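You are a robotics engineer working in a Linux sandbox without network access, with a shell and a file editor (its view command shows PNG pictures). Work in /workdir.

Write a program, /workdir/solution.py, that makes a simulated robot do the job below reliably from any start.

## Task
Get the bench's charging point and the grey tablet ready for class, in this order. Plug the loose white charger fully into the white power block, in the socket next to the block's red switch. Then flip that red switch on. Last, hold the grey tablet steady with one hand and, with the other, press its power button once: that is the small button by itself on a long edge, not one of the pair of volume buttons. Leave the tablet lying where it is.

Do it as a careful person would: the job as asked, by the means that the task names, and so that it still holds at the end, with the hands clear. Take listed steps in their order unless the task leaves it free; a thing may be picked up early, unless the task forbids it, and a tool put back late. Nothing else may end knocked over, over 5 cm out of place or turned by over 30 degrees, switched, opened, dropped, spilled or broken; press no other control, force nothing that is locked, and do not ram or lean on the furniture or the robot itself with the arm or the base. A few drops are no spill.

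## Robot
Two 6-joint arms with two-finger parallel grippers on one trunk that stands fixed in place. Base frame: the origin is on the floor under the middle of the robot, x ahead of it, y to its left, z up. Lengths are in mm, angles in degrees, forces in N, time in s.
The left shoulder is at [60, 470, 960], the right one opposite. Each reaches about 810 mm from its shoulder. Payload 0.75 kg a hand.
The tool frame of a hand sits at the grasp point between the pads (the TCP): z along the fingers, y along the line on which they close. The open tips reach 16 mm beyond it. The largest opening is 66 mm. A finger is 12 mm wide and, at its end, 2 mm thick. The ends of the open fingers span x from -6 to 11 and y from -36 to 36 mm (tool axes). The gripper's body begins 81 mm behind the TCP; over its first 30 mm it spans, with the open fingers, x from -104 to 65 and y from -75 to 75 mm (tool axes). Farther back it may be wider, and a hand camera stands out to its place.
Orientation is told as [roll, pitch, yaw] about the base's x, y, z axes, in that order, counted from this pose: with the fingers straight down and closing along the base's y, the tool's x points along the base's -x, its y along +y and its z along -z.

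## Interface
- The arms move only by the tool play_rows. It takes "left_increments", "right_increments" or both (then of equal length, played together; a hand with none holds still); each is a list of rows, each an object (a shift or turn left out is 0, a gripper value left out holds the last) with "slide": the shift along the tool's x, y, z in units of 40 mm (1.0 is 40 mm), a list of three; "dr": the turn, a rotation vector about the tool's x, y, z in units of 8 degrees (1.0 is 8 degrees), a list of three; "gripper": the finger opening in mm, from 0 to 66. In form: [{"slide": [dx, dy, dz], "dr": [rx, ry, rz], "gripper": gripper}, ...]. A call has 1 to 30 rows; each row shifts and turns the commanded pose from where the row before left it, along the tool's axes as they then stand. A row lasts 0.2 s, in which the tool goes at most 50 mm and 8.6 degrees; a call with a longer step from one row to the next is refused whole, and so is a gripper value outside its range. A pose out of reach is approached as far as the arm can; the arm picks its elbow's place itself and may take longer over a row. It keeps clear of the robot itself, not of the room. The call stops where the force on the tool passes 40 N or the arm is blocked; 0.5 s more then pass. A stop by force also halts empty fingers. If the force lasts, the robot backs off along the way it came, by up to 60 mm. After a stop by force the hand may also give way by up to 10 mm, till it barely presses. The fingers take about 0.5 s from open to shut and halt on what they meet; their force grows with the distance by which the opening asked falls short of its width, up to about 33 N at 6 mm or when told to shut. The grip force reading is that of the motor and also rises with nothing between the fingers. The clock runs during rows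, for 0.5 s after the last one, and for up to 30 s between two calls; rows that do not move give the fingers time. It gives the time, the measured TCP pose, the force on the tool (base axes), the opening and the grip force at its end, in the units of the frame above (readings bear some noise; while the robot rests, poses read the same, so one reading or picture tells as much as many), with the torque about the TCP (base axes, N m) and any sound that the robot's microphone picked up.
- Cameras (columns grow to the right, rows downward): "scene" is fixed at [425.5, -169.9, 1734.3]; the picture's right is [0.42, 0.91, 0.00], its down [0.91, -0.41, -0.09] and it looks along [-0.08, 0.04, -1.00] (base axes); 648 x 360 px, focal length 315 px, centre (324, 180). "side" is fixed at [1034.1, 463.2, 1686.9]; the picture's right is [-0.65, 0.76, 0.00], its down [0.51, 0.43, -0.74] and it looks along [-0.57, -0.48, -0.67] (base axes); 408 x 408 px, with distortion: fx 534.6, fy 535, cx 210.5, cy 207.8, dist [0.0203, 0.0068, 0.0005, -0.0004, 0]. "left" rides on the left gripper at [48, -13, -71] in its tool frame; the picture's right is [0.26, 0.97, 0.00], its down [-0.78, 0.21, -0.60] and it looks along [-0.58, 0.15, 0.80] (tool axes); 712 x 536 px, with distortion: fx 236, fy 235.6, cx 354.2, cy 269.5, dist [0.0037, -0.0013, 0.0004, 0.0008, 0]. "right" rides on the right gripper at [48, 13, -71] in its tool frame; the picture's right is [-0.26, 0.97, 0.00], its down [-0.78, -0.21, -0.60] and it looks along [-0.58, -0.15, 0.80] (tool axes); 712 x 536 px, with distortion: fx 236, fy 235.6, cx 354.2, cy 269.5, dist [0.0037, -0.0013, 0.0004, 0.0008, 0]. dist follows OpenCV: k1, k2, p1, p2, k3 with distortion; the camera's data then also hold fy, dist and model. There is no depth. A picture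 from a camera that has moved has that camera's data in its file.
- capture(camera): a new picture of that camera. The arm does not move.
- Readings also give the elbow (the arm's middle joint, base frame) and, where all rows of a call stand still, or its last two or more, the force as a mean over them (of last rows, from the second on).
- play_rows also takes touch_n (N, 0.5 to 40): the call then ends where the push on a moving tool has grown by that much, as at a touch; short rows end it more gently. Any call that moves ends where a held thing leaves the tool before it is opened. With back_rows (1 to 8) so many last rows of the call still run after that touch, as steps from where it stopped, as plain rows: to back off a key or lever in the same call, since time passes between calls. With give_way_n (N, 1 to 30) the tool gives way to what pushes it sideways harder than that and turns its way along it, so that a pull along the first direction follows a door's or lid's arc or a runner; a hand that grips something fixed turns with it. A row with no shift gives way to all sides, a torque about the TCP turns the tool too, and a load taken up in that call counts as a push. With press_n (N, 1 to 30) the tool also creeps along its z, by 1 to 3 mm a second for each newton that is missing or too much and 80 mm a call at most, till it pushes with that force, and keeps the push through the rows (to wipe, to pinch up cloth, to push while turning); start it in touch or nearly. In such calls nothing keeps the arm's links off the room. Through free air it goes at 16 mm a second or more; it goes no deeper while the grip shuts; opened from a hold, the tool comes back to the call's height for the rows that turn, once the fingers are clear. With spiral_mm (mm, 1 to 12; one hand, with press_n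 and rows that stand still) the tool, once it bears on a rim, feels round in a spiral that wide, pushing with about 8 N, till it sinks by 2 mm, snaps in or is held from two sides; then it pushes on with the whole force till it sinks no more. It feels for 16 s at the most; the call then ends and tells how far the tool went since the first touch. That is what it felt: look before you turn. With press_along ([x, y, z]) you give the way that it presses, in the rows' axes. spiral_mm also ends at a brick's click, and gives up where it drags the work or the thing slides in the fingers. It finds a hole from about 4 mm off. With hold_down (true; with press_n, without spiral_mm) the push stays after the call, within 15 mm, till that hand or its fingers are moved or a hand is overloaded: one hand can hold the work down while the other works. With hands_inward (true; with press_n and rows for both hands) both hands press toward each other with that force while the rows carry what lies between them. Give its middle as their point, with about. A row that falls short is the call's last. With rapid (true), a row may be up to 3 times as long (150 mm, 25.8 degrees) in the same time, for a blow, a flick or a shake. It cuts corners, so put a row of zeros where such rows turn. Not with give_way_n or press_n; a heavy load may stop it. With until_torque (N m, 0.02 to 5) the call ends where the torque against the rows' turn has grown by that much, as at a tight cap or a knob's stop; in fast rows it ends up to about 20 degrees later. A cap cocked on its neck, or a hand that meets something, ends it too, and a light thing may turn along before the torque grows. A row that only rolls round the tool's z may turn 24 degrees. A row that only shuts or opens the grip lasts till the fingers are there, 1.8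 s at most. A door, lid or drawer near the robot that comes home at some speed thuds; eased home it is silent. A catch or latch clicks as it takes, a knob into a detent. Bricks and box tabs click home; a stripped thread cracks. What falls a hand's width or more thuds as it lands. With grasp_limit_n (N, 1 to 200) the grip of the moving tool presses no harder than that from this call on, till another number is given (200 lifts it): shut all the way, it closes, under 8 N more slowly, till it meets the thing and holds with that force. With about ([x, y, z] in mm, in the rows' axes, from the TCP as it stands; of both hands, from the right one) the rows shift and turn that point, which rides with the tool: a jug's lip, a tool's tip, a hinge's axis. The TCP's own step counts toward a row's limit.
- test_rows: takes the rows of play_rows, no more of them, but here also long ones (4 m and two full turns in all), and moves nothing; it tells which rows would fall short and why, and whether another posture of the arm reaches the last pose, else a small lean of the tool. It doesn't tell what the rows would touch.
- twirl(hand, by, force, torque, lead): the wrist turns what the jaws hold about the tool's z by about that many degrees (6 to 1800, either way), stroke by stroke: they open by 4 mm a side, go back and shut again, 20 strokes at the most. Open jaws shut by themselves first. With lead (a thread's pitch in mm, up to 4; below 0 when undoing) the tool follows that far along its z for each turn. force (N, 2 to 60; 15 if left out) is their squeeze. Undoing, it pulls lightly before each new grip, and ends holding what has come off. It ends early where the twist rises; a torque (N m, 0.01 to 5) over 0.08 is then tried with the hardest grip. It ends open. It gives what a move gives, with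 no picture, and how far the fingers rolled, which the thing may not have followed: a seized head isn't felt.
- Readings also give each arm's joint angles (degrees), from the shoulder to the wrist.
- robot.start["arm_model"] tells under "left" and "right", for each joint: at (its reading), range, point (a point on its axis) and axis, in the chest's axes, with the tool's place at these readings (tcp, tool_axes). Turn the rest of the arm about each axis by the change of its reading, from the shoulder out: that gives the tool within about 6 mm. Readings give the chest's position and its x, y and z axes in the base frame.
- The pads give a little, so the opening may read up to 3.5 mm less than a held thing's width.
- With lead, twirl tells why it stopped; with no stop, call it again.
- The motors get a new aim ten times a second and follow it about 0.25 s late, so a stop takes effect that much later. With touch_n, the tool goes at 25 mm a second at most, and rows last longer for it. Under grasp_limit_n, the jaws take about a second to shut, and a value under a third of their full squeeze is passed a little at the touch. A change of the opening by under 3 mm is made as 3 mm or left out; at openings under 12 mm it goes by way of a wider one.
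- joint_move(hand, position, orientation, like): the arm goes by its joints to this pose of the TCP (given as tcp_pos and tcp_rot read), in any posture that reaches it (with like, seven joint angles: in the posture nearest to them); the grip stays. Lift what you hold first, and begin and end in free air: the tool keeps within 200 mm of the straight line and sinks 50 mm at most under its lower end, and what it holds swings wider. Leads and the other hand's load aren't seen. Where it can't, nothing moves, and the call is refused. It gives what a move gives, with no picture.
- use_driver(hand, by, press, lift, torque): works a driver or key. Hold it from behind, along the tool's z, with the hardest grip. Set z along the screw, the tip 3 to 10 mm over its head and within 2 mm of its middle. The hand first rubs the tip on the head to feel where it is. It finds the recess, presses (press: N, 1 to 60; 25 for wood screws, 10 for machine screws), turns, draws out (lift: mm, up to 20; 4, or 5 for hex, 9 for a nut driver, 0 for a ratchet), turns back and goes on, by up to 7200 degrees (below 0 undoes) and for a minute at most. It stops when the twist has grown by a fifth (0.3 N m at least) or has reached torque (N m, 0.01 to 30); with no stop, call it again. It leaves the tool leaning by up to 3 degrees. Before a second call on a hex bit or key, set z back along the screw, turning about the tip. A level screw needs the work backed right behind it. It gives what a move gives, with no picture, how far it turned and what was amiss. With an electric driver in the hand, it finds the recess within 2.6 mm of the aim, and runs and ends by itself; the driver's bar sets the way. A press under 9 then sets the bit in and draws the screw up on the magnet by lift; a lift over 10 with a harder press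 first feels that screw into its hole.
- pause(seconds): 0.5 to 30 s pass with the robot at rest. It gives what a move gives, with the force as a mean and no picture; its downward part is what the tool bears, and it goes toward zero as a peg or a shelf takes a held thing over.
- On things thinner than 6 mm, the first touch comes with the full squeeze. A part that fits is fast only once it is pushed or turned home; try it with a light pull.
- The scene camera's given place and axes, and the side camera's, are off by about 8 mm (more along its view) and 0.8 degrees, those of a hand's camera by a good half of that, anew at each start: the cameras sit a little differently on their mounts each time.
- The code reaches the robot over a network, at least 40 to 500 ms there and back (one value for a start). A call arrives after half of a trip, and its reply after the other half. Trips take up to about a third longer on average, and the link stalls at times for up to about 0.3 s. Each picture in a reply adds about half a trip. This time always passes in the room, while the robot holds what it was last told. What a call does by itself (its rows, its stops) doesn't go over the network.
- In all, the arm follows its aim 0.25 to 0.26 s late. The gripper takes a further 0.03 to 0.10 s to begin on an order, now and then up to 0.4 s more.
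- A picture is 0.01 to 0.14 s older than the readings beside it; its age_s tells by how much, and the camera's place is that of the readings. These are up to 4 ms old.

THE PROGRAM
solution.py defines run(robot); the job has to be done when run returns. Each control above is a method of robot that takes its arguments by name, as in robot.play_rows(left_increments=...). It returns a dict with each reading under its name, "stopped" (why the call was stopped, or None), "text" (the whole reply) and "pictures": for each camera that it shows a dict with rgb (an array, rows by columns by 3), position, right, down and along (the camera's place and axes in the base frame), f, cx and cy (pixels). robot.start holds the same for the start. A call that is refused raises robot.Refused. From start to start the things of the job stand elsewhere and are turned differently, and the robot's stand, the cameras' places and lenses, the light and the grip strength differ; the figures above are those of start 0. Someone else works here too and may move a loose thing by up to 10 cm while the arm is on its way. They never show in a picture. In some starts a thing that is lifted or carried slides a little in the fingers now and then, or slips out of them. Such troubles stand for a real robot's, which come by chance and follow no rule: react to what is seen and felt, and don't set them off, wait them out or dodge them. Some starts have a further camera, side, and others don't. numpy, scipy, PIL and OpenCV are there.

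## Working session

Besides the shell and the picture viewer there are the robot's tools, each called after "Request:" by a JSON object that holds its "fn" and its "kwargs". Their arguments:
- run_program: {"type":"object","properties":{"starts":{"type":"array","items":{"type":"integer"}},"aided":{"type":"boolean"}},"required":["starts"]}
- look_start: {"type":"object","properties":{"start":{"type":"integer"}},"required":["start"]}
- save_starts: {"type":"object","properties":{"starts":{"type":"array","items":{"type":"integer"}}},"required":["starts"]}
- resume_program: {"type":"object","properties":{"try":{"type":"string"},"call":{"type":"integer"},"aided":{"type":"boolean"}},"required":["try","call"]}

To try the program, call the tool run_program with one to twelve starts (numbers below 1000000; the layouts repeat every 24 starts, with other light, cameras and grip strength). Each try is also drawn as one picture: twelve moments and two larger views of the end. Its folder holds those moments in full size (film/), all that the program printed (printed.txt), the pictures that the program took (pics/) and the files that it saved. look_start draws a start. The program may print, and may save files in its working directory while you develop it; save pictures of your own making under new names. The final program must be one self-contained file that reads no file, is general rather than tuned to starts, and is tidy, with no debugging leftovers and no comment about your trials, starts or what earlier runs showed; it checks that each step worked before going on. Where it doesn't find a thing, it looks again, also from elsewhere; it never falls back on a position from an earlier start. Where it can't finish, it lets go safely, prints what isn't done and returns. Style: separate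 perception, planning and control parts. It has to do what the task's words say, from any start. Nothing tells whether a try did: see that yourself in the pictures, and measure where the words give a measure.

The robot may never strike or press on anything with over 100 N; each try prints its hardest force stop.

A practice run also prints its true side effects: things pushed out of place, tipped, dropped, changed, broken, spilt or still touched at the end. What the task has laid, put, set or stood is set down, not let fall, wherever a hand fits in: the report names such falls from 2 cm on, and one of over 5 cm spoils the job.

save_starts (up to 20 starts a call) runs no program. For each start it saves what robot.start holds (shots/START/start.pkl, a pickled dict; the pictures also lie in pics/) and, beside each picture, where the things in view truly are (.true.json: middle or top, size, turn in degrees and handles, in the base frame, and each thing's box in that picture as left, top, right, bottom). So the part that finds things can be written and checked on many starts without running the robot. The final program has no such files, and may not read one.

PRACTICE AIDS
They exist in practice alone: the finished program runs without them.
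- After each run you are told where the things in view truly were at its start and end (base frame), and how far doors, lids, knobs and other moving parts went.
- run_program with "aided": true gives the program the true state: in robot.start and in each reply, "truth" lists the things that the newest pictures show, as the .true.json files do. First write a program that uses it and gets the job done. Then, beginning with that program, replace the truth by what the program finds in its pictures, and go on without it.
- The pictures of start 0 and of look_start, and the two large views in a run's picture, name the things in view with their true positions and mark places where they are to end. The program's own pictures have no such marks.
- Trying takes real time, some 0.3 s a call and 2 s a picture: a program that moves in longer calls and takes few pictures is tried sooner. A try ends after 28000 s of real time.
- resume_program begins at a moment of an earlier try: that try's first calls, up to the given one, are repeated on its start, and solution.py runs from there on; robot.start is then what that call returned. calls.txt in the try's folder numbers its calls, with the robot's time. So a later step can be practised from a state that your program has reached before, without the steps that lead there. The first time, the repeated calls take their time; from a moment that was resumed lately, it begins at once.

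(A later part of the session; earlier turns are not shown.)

```bash
cd /workdir; ls; wc -l src/*; cat dev/mk.sh
```

```text
__pycache__
dev
pics
runs
shots
solution.py
src
start0
   70 src/a_geometry.py
  217 src/b_view.py
  100 src/c_models.py
  163 src/d_find.py
  214 src/m_plan.py
  192 src/p_control.py
  400 src/r_job.py
 1356 total
#!/bin/bash
cd /workdir; cat src/[a-y]_*.py dev/rec.py dev/$1 > solution.py; python3 -m py_compile solution.py
```

```bash
cd /workdir; cat src/r_job.py
```

```text
# ======================================================================================
# The job
# ======================================================================================

Kind = namedtuple("Kind", "name spot measure distance lean")
BLOCK = Kind("power block", spot_block, measure_block, 190.0, 15.0)
CHARGER = Kind("charger", spot_charger, measure_charger, 190.0, 10.0)
TABLET = Kind("grey tablet", spot_tablet, measure_tablet, 230.0, 20.0)

TIP_MIDDLE = FINGER_TIP.mean(0) * [1, 0, 1]
TIP_LOWER, TIP_UPPER = FINGER_TIP * [1, 0, 1]


class Job:
    def __init__(self, robot):
        self.robot = robot
        self.right, self.left = Arm(robot, "right"), Arm(robot, "left")
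        self.block = self.charger = self.tablet = self.hold = None
        self.sway = 0.0

    # ---- Finding things ----

    def sightings(self, kind, arm):
        """Rough poses of a thing: from the fixed cameras, then from the hand at several places."""
        arm.park()
        cameras = [camera for camera in ("scene", "side") if camera in self.robot.start["pictures"]]
        views = [View(self.robot.capture(camera=camera)["pictures"][camera]) for camera in cameras]
        for rank in zip_longest(*(kind.spot(view) for view in views)):
            yield from (pose for pose in rank if pose is not None)
        side = np.sign(arm.kinematics.shoulder[1])
        for x, y in ((360, 120), (560, 260), (340, -60), (520, 60), (360, 320)):
            lookout = plan_view(arm.kinematics, np.array([x, side * y, BENCH]), 340.0)
            if lookout is not None:
                arm.travel(lookout)
                yield from kind.spot(arm.look())

    def inspect(self, kind, arm, rough, yaw=None):
        """Measure a thing from above, at or near a rough pose; gives the fit and its view, or None."""
        for _ in range(3):
            middle = rough[:3, 3]
            tool = plan_view(arm.kinematics, middle, kind.distance, yaw, kind.lean)
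            if tool is None:
                return None
            arm.grip(arm.OPEN)
            arm.travel(tool)
            view = arm.look(calibrate=True)
            near = [pose for pose in kind.spot(view) if norm(pose[:2, 3] - middle[:2]) < 150]
            near = [pose for pose in near if self.may_be(kind, pose)]
            fit = next(filter(None, (kind.measure(view, pose) for pose in near[:2] + [rough])), None)
            rough = fit.pose if fit else near[0] if near else rough
            if norm(rough[:2, 3] - middle[:2]) < (45 if fit else 20):
                return fit and (fit, view)
        return None

    def may_be(self, kind, pose):
        """Parts of the block are as white as the charger."""
        if kind is not CHARGER:
            return True
        x, y, _ = place(inv(self.block), pose[:3, 3])
        return not (-135 < x < 150 and abs(y) < 55)

    def find(self, kind, arm, last=None):
        """Find a thing, first where it was last seen, and measure it from near by."""
        tried = []
        for rough in chain([] if last is None else [last], self.sightings(kind, arm)):
            if self.may_be(kind, rough) and sum(norm(rough[:2, 3] - spot) < 40 for spot in tried) < 2:
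                tried.append(rough[:2, 3])
                found = self.inspect(kind, arm, rough)
                if found:
                    return found[0]
        raise Trouble(f"the {kind.name} was not found")

    # ---- Plugging in ----

    def plug_in(self):
        arm = self.right
        self.left.park()
        self.block = levelled(arm.learn(self.find(BLOCK, arm), BENCH + BLOCK_HEIGHT))
        for _ in range(6):
            grasp = self.pick_charger(arm)
            if grasp and self.insert_charger(arm, grasp.yaw):
                return
        raise Trouble("the charger would not go in")

    def pick_charger(self, arm):
        """Take the charger; gives the grasp, or None where it was not where it had been seen."""
        fit = self.find(CHARGER, arm, self.charger)
        self.charger = levelled(arm.learn(fit, BENCH - PIN_TIPS[2]))
        grasp = plan_grasp(arm.kinematics, self.charger, self.block)
        note('grasp',grasp and (heading(-grasp.tool[:3,0]),np.degrees(np.arccos(-grasp.tool[2,2]))),self.charger[:3,3],heading(self.charger[:3,0]),fit.support,arm.offsets.values) #D
        if grasp is None:
            raise Trouble("the charger is out of reach")
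        arm.travel(backed(self.charger @ grasp.tool, 65, 15), BENCH + 165)
        for distance, doubt in ((25, [7, 7, 5, 1.5, 1.5, 4]), (0, [3, 3, 3, 1, 1, 2]), (0, [2, 2, 2, 1, 1, 1.5]),
                                (0, [2, 2, 2, 1, 1, 1.5]), (0, [2, 2, 2, 1, 1, 1.5])):
            fit = fit_model(arm.look(), charger_model, self.charger, doubt)
            note('  approach',round(fit.support,2),fit.seen,step_between(self.charger,fit.pose),step_between(fit.pose @ grasp.tool, arm.pose)) #D
            if fit.support < (0.6 if distance else 0.45):
                arm.move(backed(arm.pose, 40, 20), stride=15.0)
                return None
            self.charger = levelled(arm.learn(fit, BENCH - PIN_TIPS[2]) if distance else fit.pose)
            miss = step_between(self.charger @ grasp.tool, arm.pose)
            if abs(miss[1]) < 1.2 and norm(miss[:3]) < 3.5:
                break
            arm.move(backed(self.charger @ grasp.tool, distance), stride=12.0, within=4.0 if distance else 1.5)
        self.hold = inv(arm.pose) @ self.charger
        arm.grip(0)
        say(arm,'shut') #D
        if self.track_charger(arm, arm.look(), settling=True):
            return grasp
        arm.grip(arm.OPEN)
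        arm.move(backed(arm.pose, 40, 20), stride=15.0)
        return None

    def track_charger(self, arm, view, settling=False):
        """Measure how the charger lies between the fingers; false where it is not there."""
        if arm.opening < 20:
            return False
        prior = arm.pose @ self.hold
        steady = fit_model(view, charger_model, prior, [1.5] * 6 if settling else [1, 0.5, 1, 0.5, 1, 0.5])
        slid = fit_model(view, charger_model, shifted(prior, -6 * Z), [8, 0.7, 11, 0.7, 10, 0.7])
        fit = slid if slid.support > steady.support + 0.08 else steady
        note('  hold',round(steady.support,2),round(slid.support,2),step_between(prior,fit.pose)) #D
        if fit.support > 0.4:
            self.hold = inv(arm.pose) @ fit.pose
        return True

    def over_socket(self, arm, yaw, height):
        """The tool's pose that has the held charger's pins this high above the holes."""
        self.sway = plan_sway(arm.kinematics, self.block, yaw, inv(self.hold), self.sway)
        if self.sway is None:
            raise Trouble("the socket is out of reach")
        return shifted(entry_pose(self.block, yaw, self.sway) @ inv(self.hold), height * self.block[:3, 2])

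    def sight_socket(self, arm, yaw, doubt=(2.5, 2.5, 2.5, 1, 1, 1)):
        """Measure the held charger and the block in one picture; gives the pins' tips and the twist."""
        view = arm.look()
        if not self.track_charger(arm, view):
            raise Trouble("the charger slipped out")
        charger = arm.pose @ self.hold
        view.blockers.append(charger_solid(charger))
        fit = fit_model(view, block_model(), self.block, doubt)
        if fit.support > 0.55:
            self.block = fit.pose
        note('  socket',round(fit.support,2),fit.seen,place(inv(self.block) @ charger, PIN_TIPS),step_between(entry_pose(self.block, yaw, self.sway), charger)[3:],self.sway,arm.joints[1:3]) #D
        return place(inv(self.block) @ charger, PIN_TIPS), gap(entry_pose(self.block, yaw, self.sway), charger)[1]

    def carry_charger(self, arm, yaw):
        """Bring the held charger over the socket; false where it is lost on the way."""
        arm.move(shifted(arm.pose, 25 * Z), stride=12.0)
        if not self.track_charger(arm, arm.look(), settling=True):
            return False
        self.sway = 0.0
        above = self.over_socket(arm, yaw, 38)
        arm.rise(above[2, 3])
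        # A lead that has to double back is drawn out to the side first, or it would end up under the charger.
        leaves = self.block[:3, :3] @ turn(Z, yaw) @ -X
        if leaves @ (self.charger[:3, 3] - self.block[:3, 3]) < 0:
            arm.reach(shifted(above, 45 * leaves - 20 * self.block[:3, 0]), stride=25.0)
        arm.reach(above, stride=25.0, within=8.0)
        say(arm,'over') #D
        self.sight_socket(arm, yaw, [8, 8, 8, 2, 2, 3])
        return True

    def enter_holes(self, arm, yaw):
        """Steer the pins into the holes by sight and feel; false where they stand on the plate."""
        arm.move(self.over_socket(arm, yaw, 14), stride=8.0, within=3.0)
        allowance = np.zeros(3)
        for attempt in range(5):
            for _ in range(5):
                tips, twist = self.sight_socket(arm, yaw)
                if norm(tips[:2] - allowance[:2]) < 1.0 and 1.5 < tips[2] < 7 and twist < 1.8:
                    break
                arm.move(shifted(self.over_socket(arm, yaw, 4), self.block[:3, :3] @ allowance), stride=8.0, within=1.2)
            arm.follow(arm.path_through([shifted(self.over_socket(arm, yaw, -5), self.block[:3, :3] @ allowance)], 3.0))
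            say(arm,'down') #D
            tips, _ = self.sight_socket(arm, yaw)
            note(self.robot.truth.get('charger')) #D
            # Pins that stand on the plate are at its height, which settles their distance from the camera.
            ray = tips - place(inv(self.block) @ arm.pose, arm.mount[:3, 3])
            miss = tips - ray * np.clip(tips[2], -2.5, 0) / ray[2]
            note('  miss',miss,allowance) #D
            if norm(miss[:2]) > 2.0 and tips[2] > -4.5 and attempt < 2:
                allowance[:2] = np.clip(allowance[:2] - 0.7 * miss[:2], -4, 4)
                arm.move(shifted(arm.pose, 6 * Z), stride=6.0)
                continue
            arm.bear_down(12.0, 2.0, wrist=0.3, spiral_mm=4.0)
            say(arm,'press') #D
            tips, _ = self.sight_socket(arm, yaw)
            note(self.robot.truth.get('charger')) #D
            if "snap" in arm.heard or (tips[2] < -7 and norm(tips[:2]) < 8):
                return True
            arm.move(shifted(arm.pose, 8 * Z), stride=6.0)
        return False

    def insert_charger(self, arm, yaw):
        """Carry the held charger to the socket and push it home; false where it has to be taken anew."""
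        if not self.carry_charger(arm, yaw):
            return False
        arm.heard = []
        if not self.enter_holes(arm, yaw):
            raise Trouble("the pins did not find the holes")
        if self.sway == 0:
            arm.push_until_snap([])
        arm.grip(arm.OPEN)
        arm.move(backed(arm.pose, 45, 10), stride=12.0)
        seat = frame(SEATED_HEIGHT * Z, turn(Z, yaw))
        for pushes in range(3):
            proud = self.charger_stands_proud(arm, seat)
            if "snap" in arm.heard:
                return True
            viewpoint = arm.pose
            self.push_home(arm, proud)
            arm.grip(arm.OPEN)
            arm.travel(viewpoint, BENCH + 160)
        raise Trouble("the charger did not go fully in")

    def charger_stands_proud(self, arm, seat):
        """How far the charger in the socket is from being fully in."""
        view = arm.look()
        charger = fit_model(view, charger_model, self.block @ shifted(seat, 2 * Z), [2, 2, 4, 3, 2, 1])
        view.blockers.append(charger_solid(charger.pose))
        block = fit_model(view, block_model(), self.block, [2.5, 2.5, 2.5, 1, 1, 1])
        if block.support > 0.55:
            self.block = block.pose
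        note('  proud',round(charger.support,2),round(block.support,2),step_between(self.block@seat,charger.pose),self.robot.truth.get('charger')) #D
        return place(inv(self.block), charger.pose[:3, 3])[2] - SEATED_HEIGHT

    def push_home(self, arm, proud):
        """Push the charger down from its top with the shut fingertips."""
        top = place(self.block, (SEATED_HEIGHT + CHARGER_HALF[2] + max(proud, 0)) * Z)
        tool = plan_poke(arm.kinematics, top, TIP_LOWER, heading(top - arm.kinematics.shoulder), 25.0)
        arm.rise(BENCH + 160)
        arm.grip(0)
        arm.travel(shifted(tool, 12 * Z), BENCH + 160, within=2.0)
        arm.follow(arm.path_through([shifted(tool, -2 * Z)], 5.0))
        say(arm,'ontop') #D
        arm.push_until_snap(np.array([[-4, 0, 0], [8, 0, 0], [-4, -6, 0], [0, 12, 0]]) @ self.block[:3, :3].T)
        arm.rise(BENCH + 160)

    # ---- Switching on ----

    def switch_on(self):
        arm = self.right
        end = ROCKER_PIVOT + turn(Y, -ROCKER_TILT) @ (ROCKER_HALF * [1, 0, 1] - 5 * X)
        for _ in range(2):
            spot = place(self.block, end)
            tool = plan_poke(arm.kinematics, spot, TIP_LOWER, heading(spot - arm.kinematics.shoulder), 15.0)
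            if tool is None:
                raise Trouble("the switch is out of reach")
            arm.rise(BENCH + 150)
            arm.grip(0)
            for height, doubt in ((45, 7), (18, 3)):
                arm.travel(with_point_at(tool[:3, :3], TIP_LOWER, place(self.block, end) + height * Z),
                           BENCH + (150 if height > 20 else 0), within=3.0)
                fit = fit_model(arm.look(), rocker_model(-ROCKER_TILT), self.block, [doubt] * 3 + [1, 1, 1.5])
                note('  rocker',round(fit.support,2),fit.seen,step_between(self.block,fit.pose)) #D
                if fit.support > 0.7:
                    self.block = fit.pose
            start = with_point_at(tool[:3, :3], TIP_LOWER, place(self.block, end) + 6 * Z)
            for depth in (13, 19, 26, 34):
                arm.move(start, stride=8.0, within=2.0)
                heard = arm.tap(start, -(6 + depth) * Z, 6.0, dwell=3)
                say(arm,'tap%d'%depth) #D
                if heard:
                    break
            if self.switch_is_on(arm):
                return
        raise Trouble("the switch did not flip")

    def switch_is_on(self, arm):
        """Look at the rocker from the side."""
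        arm.rise(BENCH + 150)
        arm.grip(arm.OPEN)
        tool = plan_view(arm.kinematics, place(self.block, -30 * X), 150.0, heading(self.block[:3, 1]), 30.0)
        arm.travel(tool, BENCH + 150)
        view = arm.look()
        view.blockers.append(charger_solid(self.block @ frame(SEATED_HEIGHT * Z, turn(Z, 90))))
        rough = max((fit_model(view, block_model(tilt), self.block, [6, 6, 6, 1.5, 1.5, 2])
                     for tilt in (-ROCKER_TILT, ROCKER_TILT)), key=lambda fit: fit.support)
        off, on = (fit_model(view, rocker_model(tilt), rough.pose, [1, 1, 1, 0.5, 0.5, 0.5]).support
                   for tilt in (-ROCKER_TILT, ROCKER_TILT))
        note('  switch',round(rough.support,2),off,on,self.robot.truth.get('power block switch',{}).get('now')) #D
        self.block = rough.pose
        return on > off

    # ---- Pressing the power button ----

    def press_power(self):
        for _ in range(4):
            presser, holder, button = self.find_button()
            presser.park()
            if self.hold_tablet(holder, button) and self.press_button(presser, holder, button):
                return
            self.clear_hands()
        raise Trouble("the power button was not pressed")

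    def find_button(self):
        """Find the tablet and its power button; gives the arm on the button's side, the other arm and its place."""
        for presser, holder in ((self.right, self.left), (self.left, self.right)) * 2:
            fit = self.find(TABLET, presser, self.tablet)
            self.tablet = levelled(presser.learn(fit, BENCH + TABLET_HEIGHT))
            if place(inv(self.tablet), presser.kinematics.shoulder)[1] > 0:
                self.tablet = self.tablet @ frame(rotation=turn(Z, 180))
            for distance, lean in ((170.0, 30.0), (210.0, 35.0)):
                edge = place(self.tablet, -TABLET_HALF[1] * Y)
                tool = plan_view(presser.kinematics, edge, distance, heading(self.tablet[:3, 1]), lean)
                if tool is not None:
                    presser.travel(tool)
                    view = presser.look()
                    fit = measure_tablet(view, self.tablet)
                    button = fit and find_power_button(view, fit.pose)
                    note('  button',fit and (round(fit.support,2),fit.seen,step_between(self.tablet,fit.pose)),button) #D
                    if button is not None:
                        self.tablet = levelled(presser.learn(fit, BENCH + TABLET_HEIGHT))
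                        return presser, holder, button
            presser.park()
        raise Trouble("the power button was not found")

    def hold_tablet(self, arm, button):
        """Hold the tablet down with a finger on each side of its hump; false where it was not as seen."""
        found = self.inspect(TABLET, arm, self.tablet, heading(-self.tablet[:3, 1]))
        if not found:
            return False
        tablet = levelled(arm.learn(found[0], BENCH + TABLET_HEIGHT))
        if tablet[:3, 0] @ self.tablet[:3, 0] < 0:
            tablet = tablet @ frame(rotation=turn(Z, 180))
        tool = plan_poke(arm.kinematics, place(tablet, [0.25 * button, 6.0, 0.0]), TIP_LOWER,
                         heading(-tablet[:3, 1]), 36.0, swings=range(-45, 46, 15), sways=(0,))
        if tool is None:
            raise Trouble("the tablet is out of reach")
        tool = inv(tablet) @ tool
        arm.reach(shifted(tablet @ tool, 45 * Z), within=5.0)
        fit = fit_model(arm.look(), tablet_model, tablet, [4, 4, 4, 1, 1, 1.5])
        note('  holdfit',round(fit.support,2),fit.seen,step_between(tablet,fit.pose),arm.offsets.values,heading(-tool[:3,0]),np.degrees(np.arccos(-tool[2,2]))) #D
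        if fit.support < 0.6:
            return False
        self.tablet = levelled(arm.learn(fit, BENCH + TABLET_HEIGHT))
        tool = self.tablet @ tool
        arm.move(shifted(tool, 12 * Z), stride=12.0, within=2.5)
        arm.follow(arm.path_through([shifted(tool, 2 * Z)], 4.0))
        say(arm,'touch'+str(arm.pose[:3,3]-tool[:3,3])) #D
        stopped = arm.bear_down(12.0, 3.0, hold_down=True)
        say(arm,'hold'+str(arm.pose[:3,3]-tool[:3,3])) #D
        return not stopped and abs(arm.pose[2, 3] - tool[2, 3]) < 6

    def press_button(self, arm, holder, button):
        """Press the button once; false where the tablet was not as seen or the button gave no answer."""
        face = np.array([button, -TABLET_HALF[1] - 1.5, -BUTTON_DEPTH - 1.0])
        tool = plan_poke(arm.kinematics, place(self.tablet, face), TIP_UPPER, heading(self.tablet[:3, 1]), 22.0,
                         swings=range(-30, 31, 10), other_hand=holder.pose)
        if tool is None:
            raise Trouble("the power button is out of reach")
        note('  presser',heading(-tool[:3,0]),np.degrees(np.arccos(-tool[2,2])),hand_gap(tool,holder.pose)) #D
        tool = inv(self.tablet) @ tool

        def before(distance, height=0.0):
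            return self.tablet @ shifted(tool, [0, -distance, height])

        arm.travel(before(45, 95))
        for distance, height, doubt in ((45, 95, [10, 10, 6, 2, 2, 4]), (18, 50, [3, 3, 3, 1, 1, 1.5]),
                                        (10, 18, [2, 2, 2, 0.5, 0.5, 0.7])):
            arm.move(before(distance, height), stride=20.0, within=1 + height / 10)
            view = arm.look()
            view.blockers += finger_solids(holder.pose, holder.opening)
            fit = fit_model(view, together(tablet_model, button_model(button)), self.tablet, doubt)
            shown = fit_model(view, button_model(button), fit.pose, [0.3, 0.3, 0.3, 0.1, 0.1, 0.1], scales=()).support
            note('  near',round(fit.support,2),fit.seen,round(shown,2),step_between(self.tablet,fit.pose),fit.spread,self.robot.truth.get('grey tablet power button',{}).get('centre')) #D
            if fit.support < 0.5:
                return False
            self.tablet = fit.pose
        arm.grip(0)
        for depth in (2.5, 4.5, 6.5, 9.0):
            arm.move(before(7), stride=6.0, within=1.2)
            note('  start',place(inv(self.tablet)@arm.pose,TIP_UPPER),arm.force) #D
            heard = arm.tap(before(7), (7 + depth) * self.tablet[:3, 1], 4.0)
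            say(arm,'tap%d'%depth) #D
            if "click" in heard:
                break
        arm.move(before(15, 5), before(30, 70), stride=15.0)
        arm.grip(arm.OPEN)
        lit = screen_is_lit(arm.look(), self.tablet)
        note('lit',lit) #D
        return lit or "click" in heard

    def clear_hands(self):
        for arm in (self.left, self.right):
            arm.rise(BENCH + 100)
        for arm in (self.left, self.right):
            arm.park()


def run(robot):
    job = Job(robot)
    job.plug_in()
    job.switch_on()
    job.press_power()
    job.clear_hands()
```

```bash
cd /workdir; cat src/p_control.py src/m_plan.py
```

```text
# ======================================================================================
# Control
# ======================================================================================

class Trouble(Exception):
    """A step could not be done."""


class Arm:
    """One arm with its gripper and camera."""

    # Friction lets each joint rest this far to either side of its command.
    PLAY = np.array([0.15, 1.2, 0.4, 0.3, 0.35, 0.3])
    # The slack that is left when a stop has set the command to the measured pose.
    SLACK_AFTER_STOP = np.array([0.0, 0.9, 0.0, 0.0, 0.0, 0.0])
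    OPEN = 66.0

    def __init__(self, robot, hand):
        self.robot, self.hand = robot, hand
        self.kinematics = Kinematics(robot.start, hand)
        self.offsets = JointOffsets(self.kinematics)
        self.slack, self.heard = np.zeros(6), []
        self.read(robot.start)
        self.stated_mount = self.mount = inv(self.pose) @ View(robot.start["pictures"][hand]).pose
        self.mount_support = 0.55

    def read(self, reply):
        self.reply = reply
        rotation = Rotation.from_euler("xyz", reply[self.hand + "_tcp_rot"], degrees=True).as_matrix()
        rough = np.array(reply[self.hand + "_joint angles"])[Kinematics.JOINTS]
        exact = self.kinematics.solve(frame(reply[self.hand + "_tcp_pos"], rotation @ FINGERS_DOWN), rough)
        self.joints = rough if exact is None else exact
        self.force = np.array(reply[self.hand + "_ft_force"])
        self.opening = reply[self.hand + "_width"]
        self.listen(reply)

    def listen(self, reply):
        self.heard += [sound.strip() for sound in (reply.get("heard") or "").split(",") if sound]

    @property
    def pose(self):
        """Where the tool truly is, as far as is known."""
        return self.kinematics.forward(self.joints + self.offsets.values)

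    def play(self, rows, **options):
        """Play any number of rows; gives the reason of a stop, or None."""
        for first in range(0, len(rows), 30):
            self.read(self.robot.play_rows(**{self.hand + "_increments": rows[first:first + 30]}, **options))
            if self.reply["stopped"]:
                self.slack = self.SLACK_AFTER_STOP
                break
        return self.reply["stopped"]

    @staticmethod
    def rows_through(poses):
        rows = []
        for start, end in zip(poses, poses[1:]):
            step = step_between(start, end)
            count = int(max(norm(step[:3]) / 45.0, norm(step[3:]) / 8.0)) + 1
            for done in range(count):
                slide = turn(step[3:], -done / count) @ step[:3]
                rows.append({"slide": (slide / count / 40).tolist(), "dr": (step[3:] / count / 8).tolist()})
        return rows

    def follow(self, path, **options):
        """Play a path of joint readings, with the commands leading each joint by its friction."""
        slack = self.slack
        aims = [self.joints + slack]
        for before, after in zip([self.joints] + path, path):
            needed = np.clip(slack + 8 * (after - before), -self.PLAY, self.PLAY)
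            if len(path) > 1 and np.abs(needed - slack).max() > 0.8:
                aims.append(before + needed)
            slack = needed
            aims.append(after + slack)
        limits = self.kinematics.limits
        aims = np.clip(aims, limits[:, 0] + 1, limits[:, 1] - 1)
        stopped = self.play(self.rows_through([self.kinematics.forward(aim) for aim in aims]), **options)
        if not stopped:
            self.slack = np.clip(aims[-1] - self.joints, -self.PLAY, self.PLAY)
        return stopped

    def path_through(self, targets, stride):
        path = [self.joints + self.offsets.values]
        for target in targets:
            stretch = route(self.kinematics, path[-1], target, stride)
            if stretch is None:
                raise Trouble(f"the {self.hand} hand cannot reach {target[:3, 3].round()}")
            path += stretch
        return [joints - self.offsets.values for joints in path[1:]]

    def move(self, *targets, stride=35.0, within=None):
        """Go through some poses; with a tolerance, correct until the readings are that near to the last.

        Gives false where the arm was stopped on its way.
        """
        for _ in range(4):
            if self.follow(self.path_through(targets, stride)):
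                return False
            targets = targets[-1:]
            distance, angle = gap(self.pose, targets[0])
            if within is None or (distance < within and angle < max(within, 0.8)):
                break
        return True

    def reach(self, target, **options):
        """Go to a pose through free air, where friction in a stretched arm may still trip a stop."""
        if not any(self.move(target, **options) for _ in range(3)):
            raise Trouble(f"the {self.hand} arm is blocked")

    def rise(self, height):
        """Go straight up until the tool is at least this high, drawing in where the reach is short."""
        inward = unit((self.kinematics.shoulder - self.pose[:3, 3]) * [1, 1, 0])
        lift = height - self.pose[2, 3]
        for draw in (0, 15, 30, 60) if lift > 3 else ():
            target = shifted(self.pose, lift * Z + draw * inward)
            if draw == 60 or ease(self.kinematics, [target]) > 0:
                return self.reach(target, stride=25.0)

    def travel(self, target, height=BENCH + 130, within=None):
        """Go to a pose, passing over the things on the bench."""
        self.rise(height)
        above = shifted(target, max(height - target[2, 3], 0) * Z)
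        if above[2, 3] > target[2, 3] + 3:
            self.reach(above)
        self.reach(target, within=within)

    def bear_down(self, force, seconds, shift=np.zeros(3), wrist=0.65, **options):
        """Creep down until the tool pushes with a force; the first second also shifts it.

        The shoulder and the wrist give, so the command has to swing about both, or the tool would skid.
        """
        axes, lever = self.pose[:3, :3], self.pose[:3, 3] - self.kinematics.shoulder
        direction = unit(unit(np.cross(np.cross(Z, lever), lever)) + wrist * (axes[2, 2] * axes[:, 2] - Z))
        aim = self.path_through([shifted(self.pose, 5 * direction)], 35.0)[-1]
        slack = np.clip(8 * (aim - self.joints), -self.PLAY, self.PLAY)
        rows = [{"slide": (shift @ axes / 200).tolist()}] * 5 + [{}] * round(seconds * 5 - 5)
        stopped = self.play(rows, press_n=force, press_along=(direction @ axes).tolist(), **options)
        if not stopped:
            self.slack = slack
        return stopped

    def ease_off(self):
        self.bear_down(1.0, 2.4)

    def push_until_snap(self, rocks):
        """Push down, rocking the tool by these shifts until a snap is heard, then a little longer."""
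        for shift in [np.zeros(3), *rocks]:
            where=self.pose[:3,3] #D
            stopped = self.bear_down(22.0, 3.0, shift)
            say(self,'push %s moved %s'%(shift,self.pose[:3,3]-where)) #D
            if stopped:
                return
            if "snap" in self.heard:
                break
        if not self.bear_down(22.0, 1.4):
            self.ease_off()

    def tap(self, start, shift, stride, dwell=1):
        """Push in from a pose and come straight back; gives the sounds heard."""
        self.heard = []
        deepest = shifted(start, shift)
        if self.follow(self.path_through([deepest] * (1 + dwell) + [start], stride)):
            self.move(start, stride=stride)
        return self.heard

    def grip(self, opening):
        if abs(opening - self.opening) > 1:
            self.play([{"gripper": float(opening)}, {}])

    def look(self, calibrate=False):
        """A picture from the hand; with calibrate, the open fingers in it tell where the camera really sits."""
        reply = self.robot.capture(camera=self.hand)
        self.listen(reply)
        view = View(reply["pictures"][self.hand], self.stated_mount)
        if calibrate and self.opening > self.OPEN - 1 and self.mount_support < 0.9:
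            fit = fit_model(view, finger_model(self.opening), np.eye(4), [4, 4, 5, 0.4, 0.4, 0.4])
            if fit.support > self.mount_support:
                self.mount, self.mount_support = inv(fit.pose) @ self.stated_mount, fit.support
        view.pose, view.blockers = self.pose @ self.mount, finger_solids(self.pose, self.opening)
        return view

    def learn(self, fit, height):
        """Better the joint offsets from a thing just seen standing level; gives its corrected pose."""
        relative = inv(self.pose) @ fit.pose
        self.offsets.learn(self.joints, relative, fit.spread, height)
        return self.pose @ relative

    def park(self):
        """Go to the arm's own side, out of the fixed cameras' sight of the bench."""
        self.travel(frame([330, 0.85 * self.kinematics.shoulder[1], BENCH + 270], hand_axes(0)))


# ======================================================================================
# Planning
# ======================================================================================

class Kinematics:
    """One arm's joints, from the model that the robot hands over at the start."""

    JOINTS = [0, 1, 3, 4, 5, 6]

    def __init__(self, start, hand):
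        model = start["arm_model"][hand]
        chest = frame(start["chest position"], np.array(start["chest axes"]).T)
        self.zero = np.array(model["at"])[self.JOINTS]
        self.limits = np.array(model["range"])[self.JOINTS]
        self.points = place(chest, np.array(model["point"])[self.JOINTS])
        axes = unit(np.array(model["axis"])[self.JOINTS] @ chest[:3, :3].T)
        self.axes, self.crosses = axes, np.cross(np.eye(3), axes[:, None])
        self.tool = chest @ frame(model["tcp"], Rotation.from_matrix(np.array(model["tool_axes"]).T).as_matrix())
        self.shoulder = self.points[1]

    def links(self, joints):
        """For each joint, how far all that follows it has moved from its place at the start."""
        moved, links = np.eye(4), []
        for angle, cross, point in zip(np.radians(joints - self.zero), self.crosses, self.points):
            rotation = np.eye(3) + np.sin(angle) * cross + (1 - np.cos(angle)) * cross @ cross
            moved = moved @ frame(point - rotation @ point, rotation)
            links.append(moved)
        return np.array(links)

    def forward(self, joints):
        return self.links(joints)[-1] @ self.tool

    def solve(self, pose, joints):
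        """The joint angles near the given ones that reach the pose, or None."""
        joints, lever = np.array(joints, float), 200.0
        for _ in range(40):
            links = self.links(joints)
            tool = links[-1] @ self.tool
            twist = Rotation.from_matrix(pose[:3, :3] @ tool[:3, :3].T).as_rotvec()
            error = np.r_[pose[:3, 3] - tool[:3, 3], lever * twist]
            if norm(error) < 0.02:
                return joints
            axes = np.einsum("nij,nj->ni", links[:, :3, :3], self.axes)
            points = np.einsum("nij,nj->ni", links[:, :3, :3], self.points) + links[:, :3, 3]
            slopes = np.hstack([np.cross(axes, tool[:3, 3] - points), lever * axes]).T
            change = np.degrees(np.linalg.solve(slopes.T @ slopes + 9 * np.eye(6), slopes.T @ error))
            joints += change * min(1.0, 15.0 / np.abs(change).max())
        return None

    def margin(self, joints):
        """Degrees left to the nearest joint limit, a straight elbow or a straight wrist."""
        if joints is None:
            return -1.0
        return min((joints - self.limits[:, 0]).min(), (self.limits[:, 1] - joints).min(),
                   joints[2] - 16.0, joints[4] - 8.0)

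    def posture(self, pose):
        """The joint angles at a pose, with the elbow up and the forearm not rolled over."""
        wrist = place(pose, [0, 0, -200.0]) - self.shoulder
        joints = np.array([heading(wrist) * np.sign(self.axes[0, 2]), 35.0, 75.0, 0.0, 70.0, 0.0])
        twist = inv(self.forward(joints)) @ pose
        joints[5] = heading(twist[:3, 0]) * np.sign(self.axes[5] @ self.tool[:3, 2])
        joints = self.solve(pose, joints)
        if joints is not None:
            joints[5] = (joints[5] + 180) % 360 - 180
        return joints


class JointOffsets:
    """How far the joints truly stand from their readings, learnt from things that are seen to stand level."""

    def __init__(self, kinematics):
        self.kinematics = kinematics
        self.values = np.zeros(6)
        self.doubt = np.diag(np.array([1.0, 0.5, 0.8, 3.0, 2.0, 2.5]) ** 2)

    def learn(self, readings, relative, spread, height):
        """Take in the pose of a level thing relative to the tool, with its spread and its known height."""
        def miss(values):
            pose = self.kinematics.forward(readings + values) @ relative
            return np.r_[np.degrees(pose[2, :2]), pose[2, 3] - height]

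        error = miss(self.values)
        slopes = np.column_stack([(miss(self.values + 0.01 * axis) - error) / 0.01 for axis in np.eye(6)])
        noise = np.diag((1.5 * spread[[4, 3, 2]]) ** 2 + np.array([0.5, 0.5, 5.0]) ** 2)
        gain = self.doubt @ slopes.T @ inv(slopes @ self.doubt @ slopes.T + noise)
        self.values = self.values - gain @ error
        self.doubt = self.doubt - gain @ slopes @ self.doubt


def hand_axes(yaw, lean=0.0):
    """Fingers down and leaning toward the yaw direction, with the camera behind and below them."""
    return turn(Z, yaw) @ turn(Y, -lean) @ FINGERS_DOWN


def route(kinematics, joints, target, stride):
    """Joint angles, one set a row, that take the tool along a straight line to the target, or None."""
    start = kinematics.forward(joints)
    distance, angle = gap(start, target)
    goal = kinematics.solve(target, joints) if angle < 20 and distance < 120 else kinematics.posture(target)
    if goal is None:
        return None
    count = int(max(distance / stride, angle / 6.0, np.abs(goal - joints).max() / 7.0)) + 1
    path = []
    for share in np.arange(1, count + 1) / count:
        blend = joints + share * (goal - joints)
        pose = kinematics.forward(blend)
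        pose[:3, 3] = start[:3, 3] + share * (target[:3, 3] - start[:3, 3])
        solved = kinematics.solve(pose, blend)
        path.append(solved if kinematics.margin(solved) > -4 and np.abs(solved - blend).max() < 45 else blend)
    return path


# The hand's bulk in the tool's axes, as points with the room that each needs round it.
HAND = np.array([(x, y, 16.0, 2.0) for x in (-6.0, 11.0) for y in (-36.0, 36.0)]
                + [(x, y, z, 6.0) for x in (-104.0, 0.0, 65.0) for y in (-75.0, 0.0, 75.0) for z in (-81.0, -111.0)]
                + [(48.0, y, -71.0, 24.0) for y in (-13.0, 13.0)]
                + [(0.0, 0.0, z, 50.0) for z in (-150.0, -200.0)])
# The same bulk as balls (middle and radius), for keeping the two hands apart.
HAND_BALLS = np.array([(-80.0, 0, -100, 32), (0, -50, -96, 34), (0, 0, -96, 34), (0, 50, -96, 34), (0, 0, -150, 45)])
PADS = np.array([3.3, 0.0, 10.0])
STAND_FRONT, STAND_TOP = 185.0, 835.0


def hand_clearance(tool, floor):
    """How far the hand stays above a level and from the robot's stand."""
    points = place(tool, HAND[:, :3])
    to_stand = np.maximum(points[:, 0] - STAND_FRONT, points[:, 2] - STAND_TOP)
    return (np.minimum(points[:, 2] - floor, to_stand) - HAND[:, 3]).min()


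def hand_gap(tool, other):
    centres, radii = HAND_BALLS[:, :3], HAND_BALLS[:, 3]
    return (norm(place(tool, centres)[:, None] - place(other, centres), axis=2) - radii - radii[:, None]).min()


def with_point_at(axes, point, where):
    """The tool pose with these axes that brings a point of the hand to a place."""
    return frame(where - axes @ point, axes)


def backed(tool, distance, rise=0.0):
    return shifted(tool @ frame([0, 0, -distance]), rise * Z)


def best_of(options):
    """The plan with the highest merit among (merit, plan) pairs, or None."""
    return max(options, key=lambda option: option[0], default=(0, None))[1]


def ease(kinematics, poses):
    """The smallest joint margin over some poses."""
    return min(kinematics.margin(kinematics.posture(pose)) for pose in poses)


def plan_view(kinematics, point, distance, yaw=None, lean=10.0):
    """A tool pose, as near to the wished yaw and lean as can be, whose camera sees a point from a distance."""
    outward = heading(point - kinematics.shoulder)
    options = []
    for swing, extra in product((0, -20, 20, -40, 40), (0, 10, 20, 30)):
        axes = hand_axes((outward if yaw is None else yaw) + swing, lean + extra)
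        tool = with_point_at(axes, np.array([48.0, 0, -71]) + distance * unit([-0.16, 0, 1]), point)
        margin = ease(kinematics, [tool])
        if margin > 0 and hand_clearance(tool, BENCH + 80) > 15:
            options.append((min(margin, 8) - 0.1 * (abs(swing) + extra), tool))
    return best_of(options)


Grasp = namedtuple("Grasp", "tool yaw")


def entry_pose(block, yaw, sway):
    """The charger with its pins' tips at the holes, leaning toward the switch's end of the block."""
    return block @ frame(rotation=turn(Y, -sway) @ turn(Z, yaw)) @ frame(-PIN_TIPS)


def plan_sway(kinematics, block, yaw, tool, least=0.0):
    """The least lean of the held charger with which the arm has reach to spare at the socket, or None."""
    for sway in np.arange(least, 10.1, 1.0):
        entry = entry_pose(block, yaw, sway) @ tool
        if ease(kinematics, [shifted(entry, -13 * Z), shifted(entry, 35 * Z)]) > 4.5:
            return sway
    return None


def plan_grasp(kinematics, charger, block):
    """How to take the charger (the tool's pose on it) and its yaw in the socket, or None."""
    options = []
    for side, lean in product((180, 0), range(10, 50, 5)):
        tool = with_point_at(hand_axes(side, lean), PADS, -4 * Z)
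        pick = charger @ tool
        clearance = min(hand_clearance(pose, BENCH) for pose in (pick, backed(pick, 65, 15)))
        margin = ease(kinematics, [pick, backed(pick, 65, 15), backed(pick, 0, 70)])
        for yaw in (-90, 90) if clearance > 8 and margin > 0 else ():
            sway = plan_sway(kinematics, block, yaw, tool)
            if sway is not None:
                merit = min(margin, 8) + 0.3 * min(clearance, 20) - 0.2 * abs(lean - 40) - sway + 4 * (side == 180)
                options.append((merit, Grasp(tool, yaw)))
    return best_of(options)


def plan_poke(kinematics, point, tip, yaw, lean, swings=(0,), sways=(0, -8, 8, -16, 16), other_hand=None):
    """A tool pose that has a point of the fingertips at a place, with about this yaw and lean, or None."""
    options = []
    for extra, swing, sway in product((0, -4, 4, 8, 12), swings, sways):
        tool = with_point_at(turn(Z, yaw + swing) @ turn(X, sway) @ hand_axes(0, lean + extra), tip, point)
        room = 35.0 if other_hand is None else min(hand_gap(tool, other_hand), 35.0)
        margin = ease(kinematics, [tool, backed(tool, 0, 60)]) if room > 12 else -1.0
        if margin > 0:
            merit = min(margin, 12) + 0.3 * room - 0.4 * abs(extra) - 0.15 * abs(sway) - 0.1 * abs(swing)
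            options.append((merit, tool))
    return best_of(options)
```

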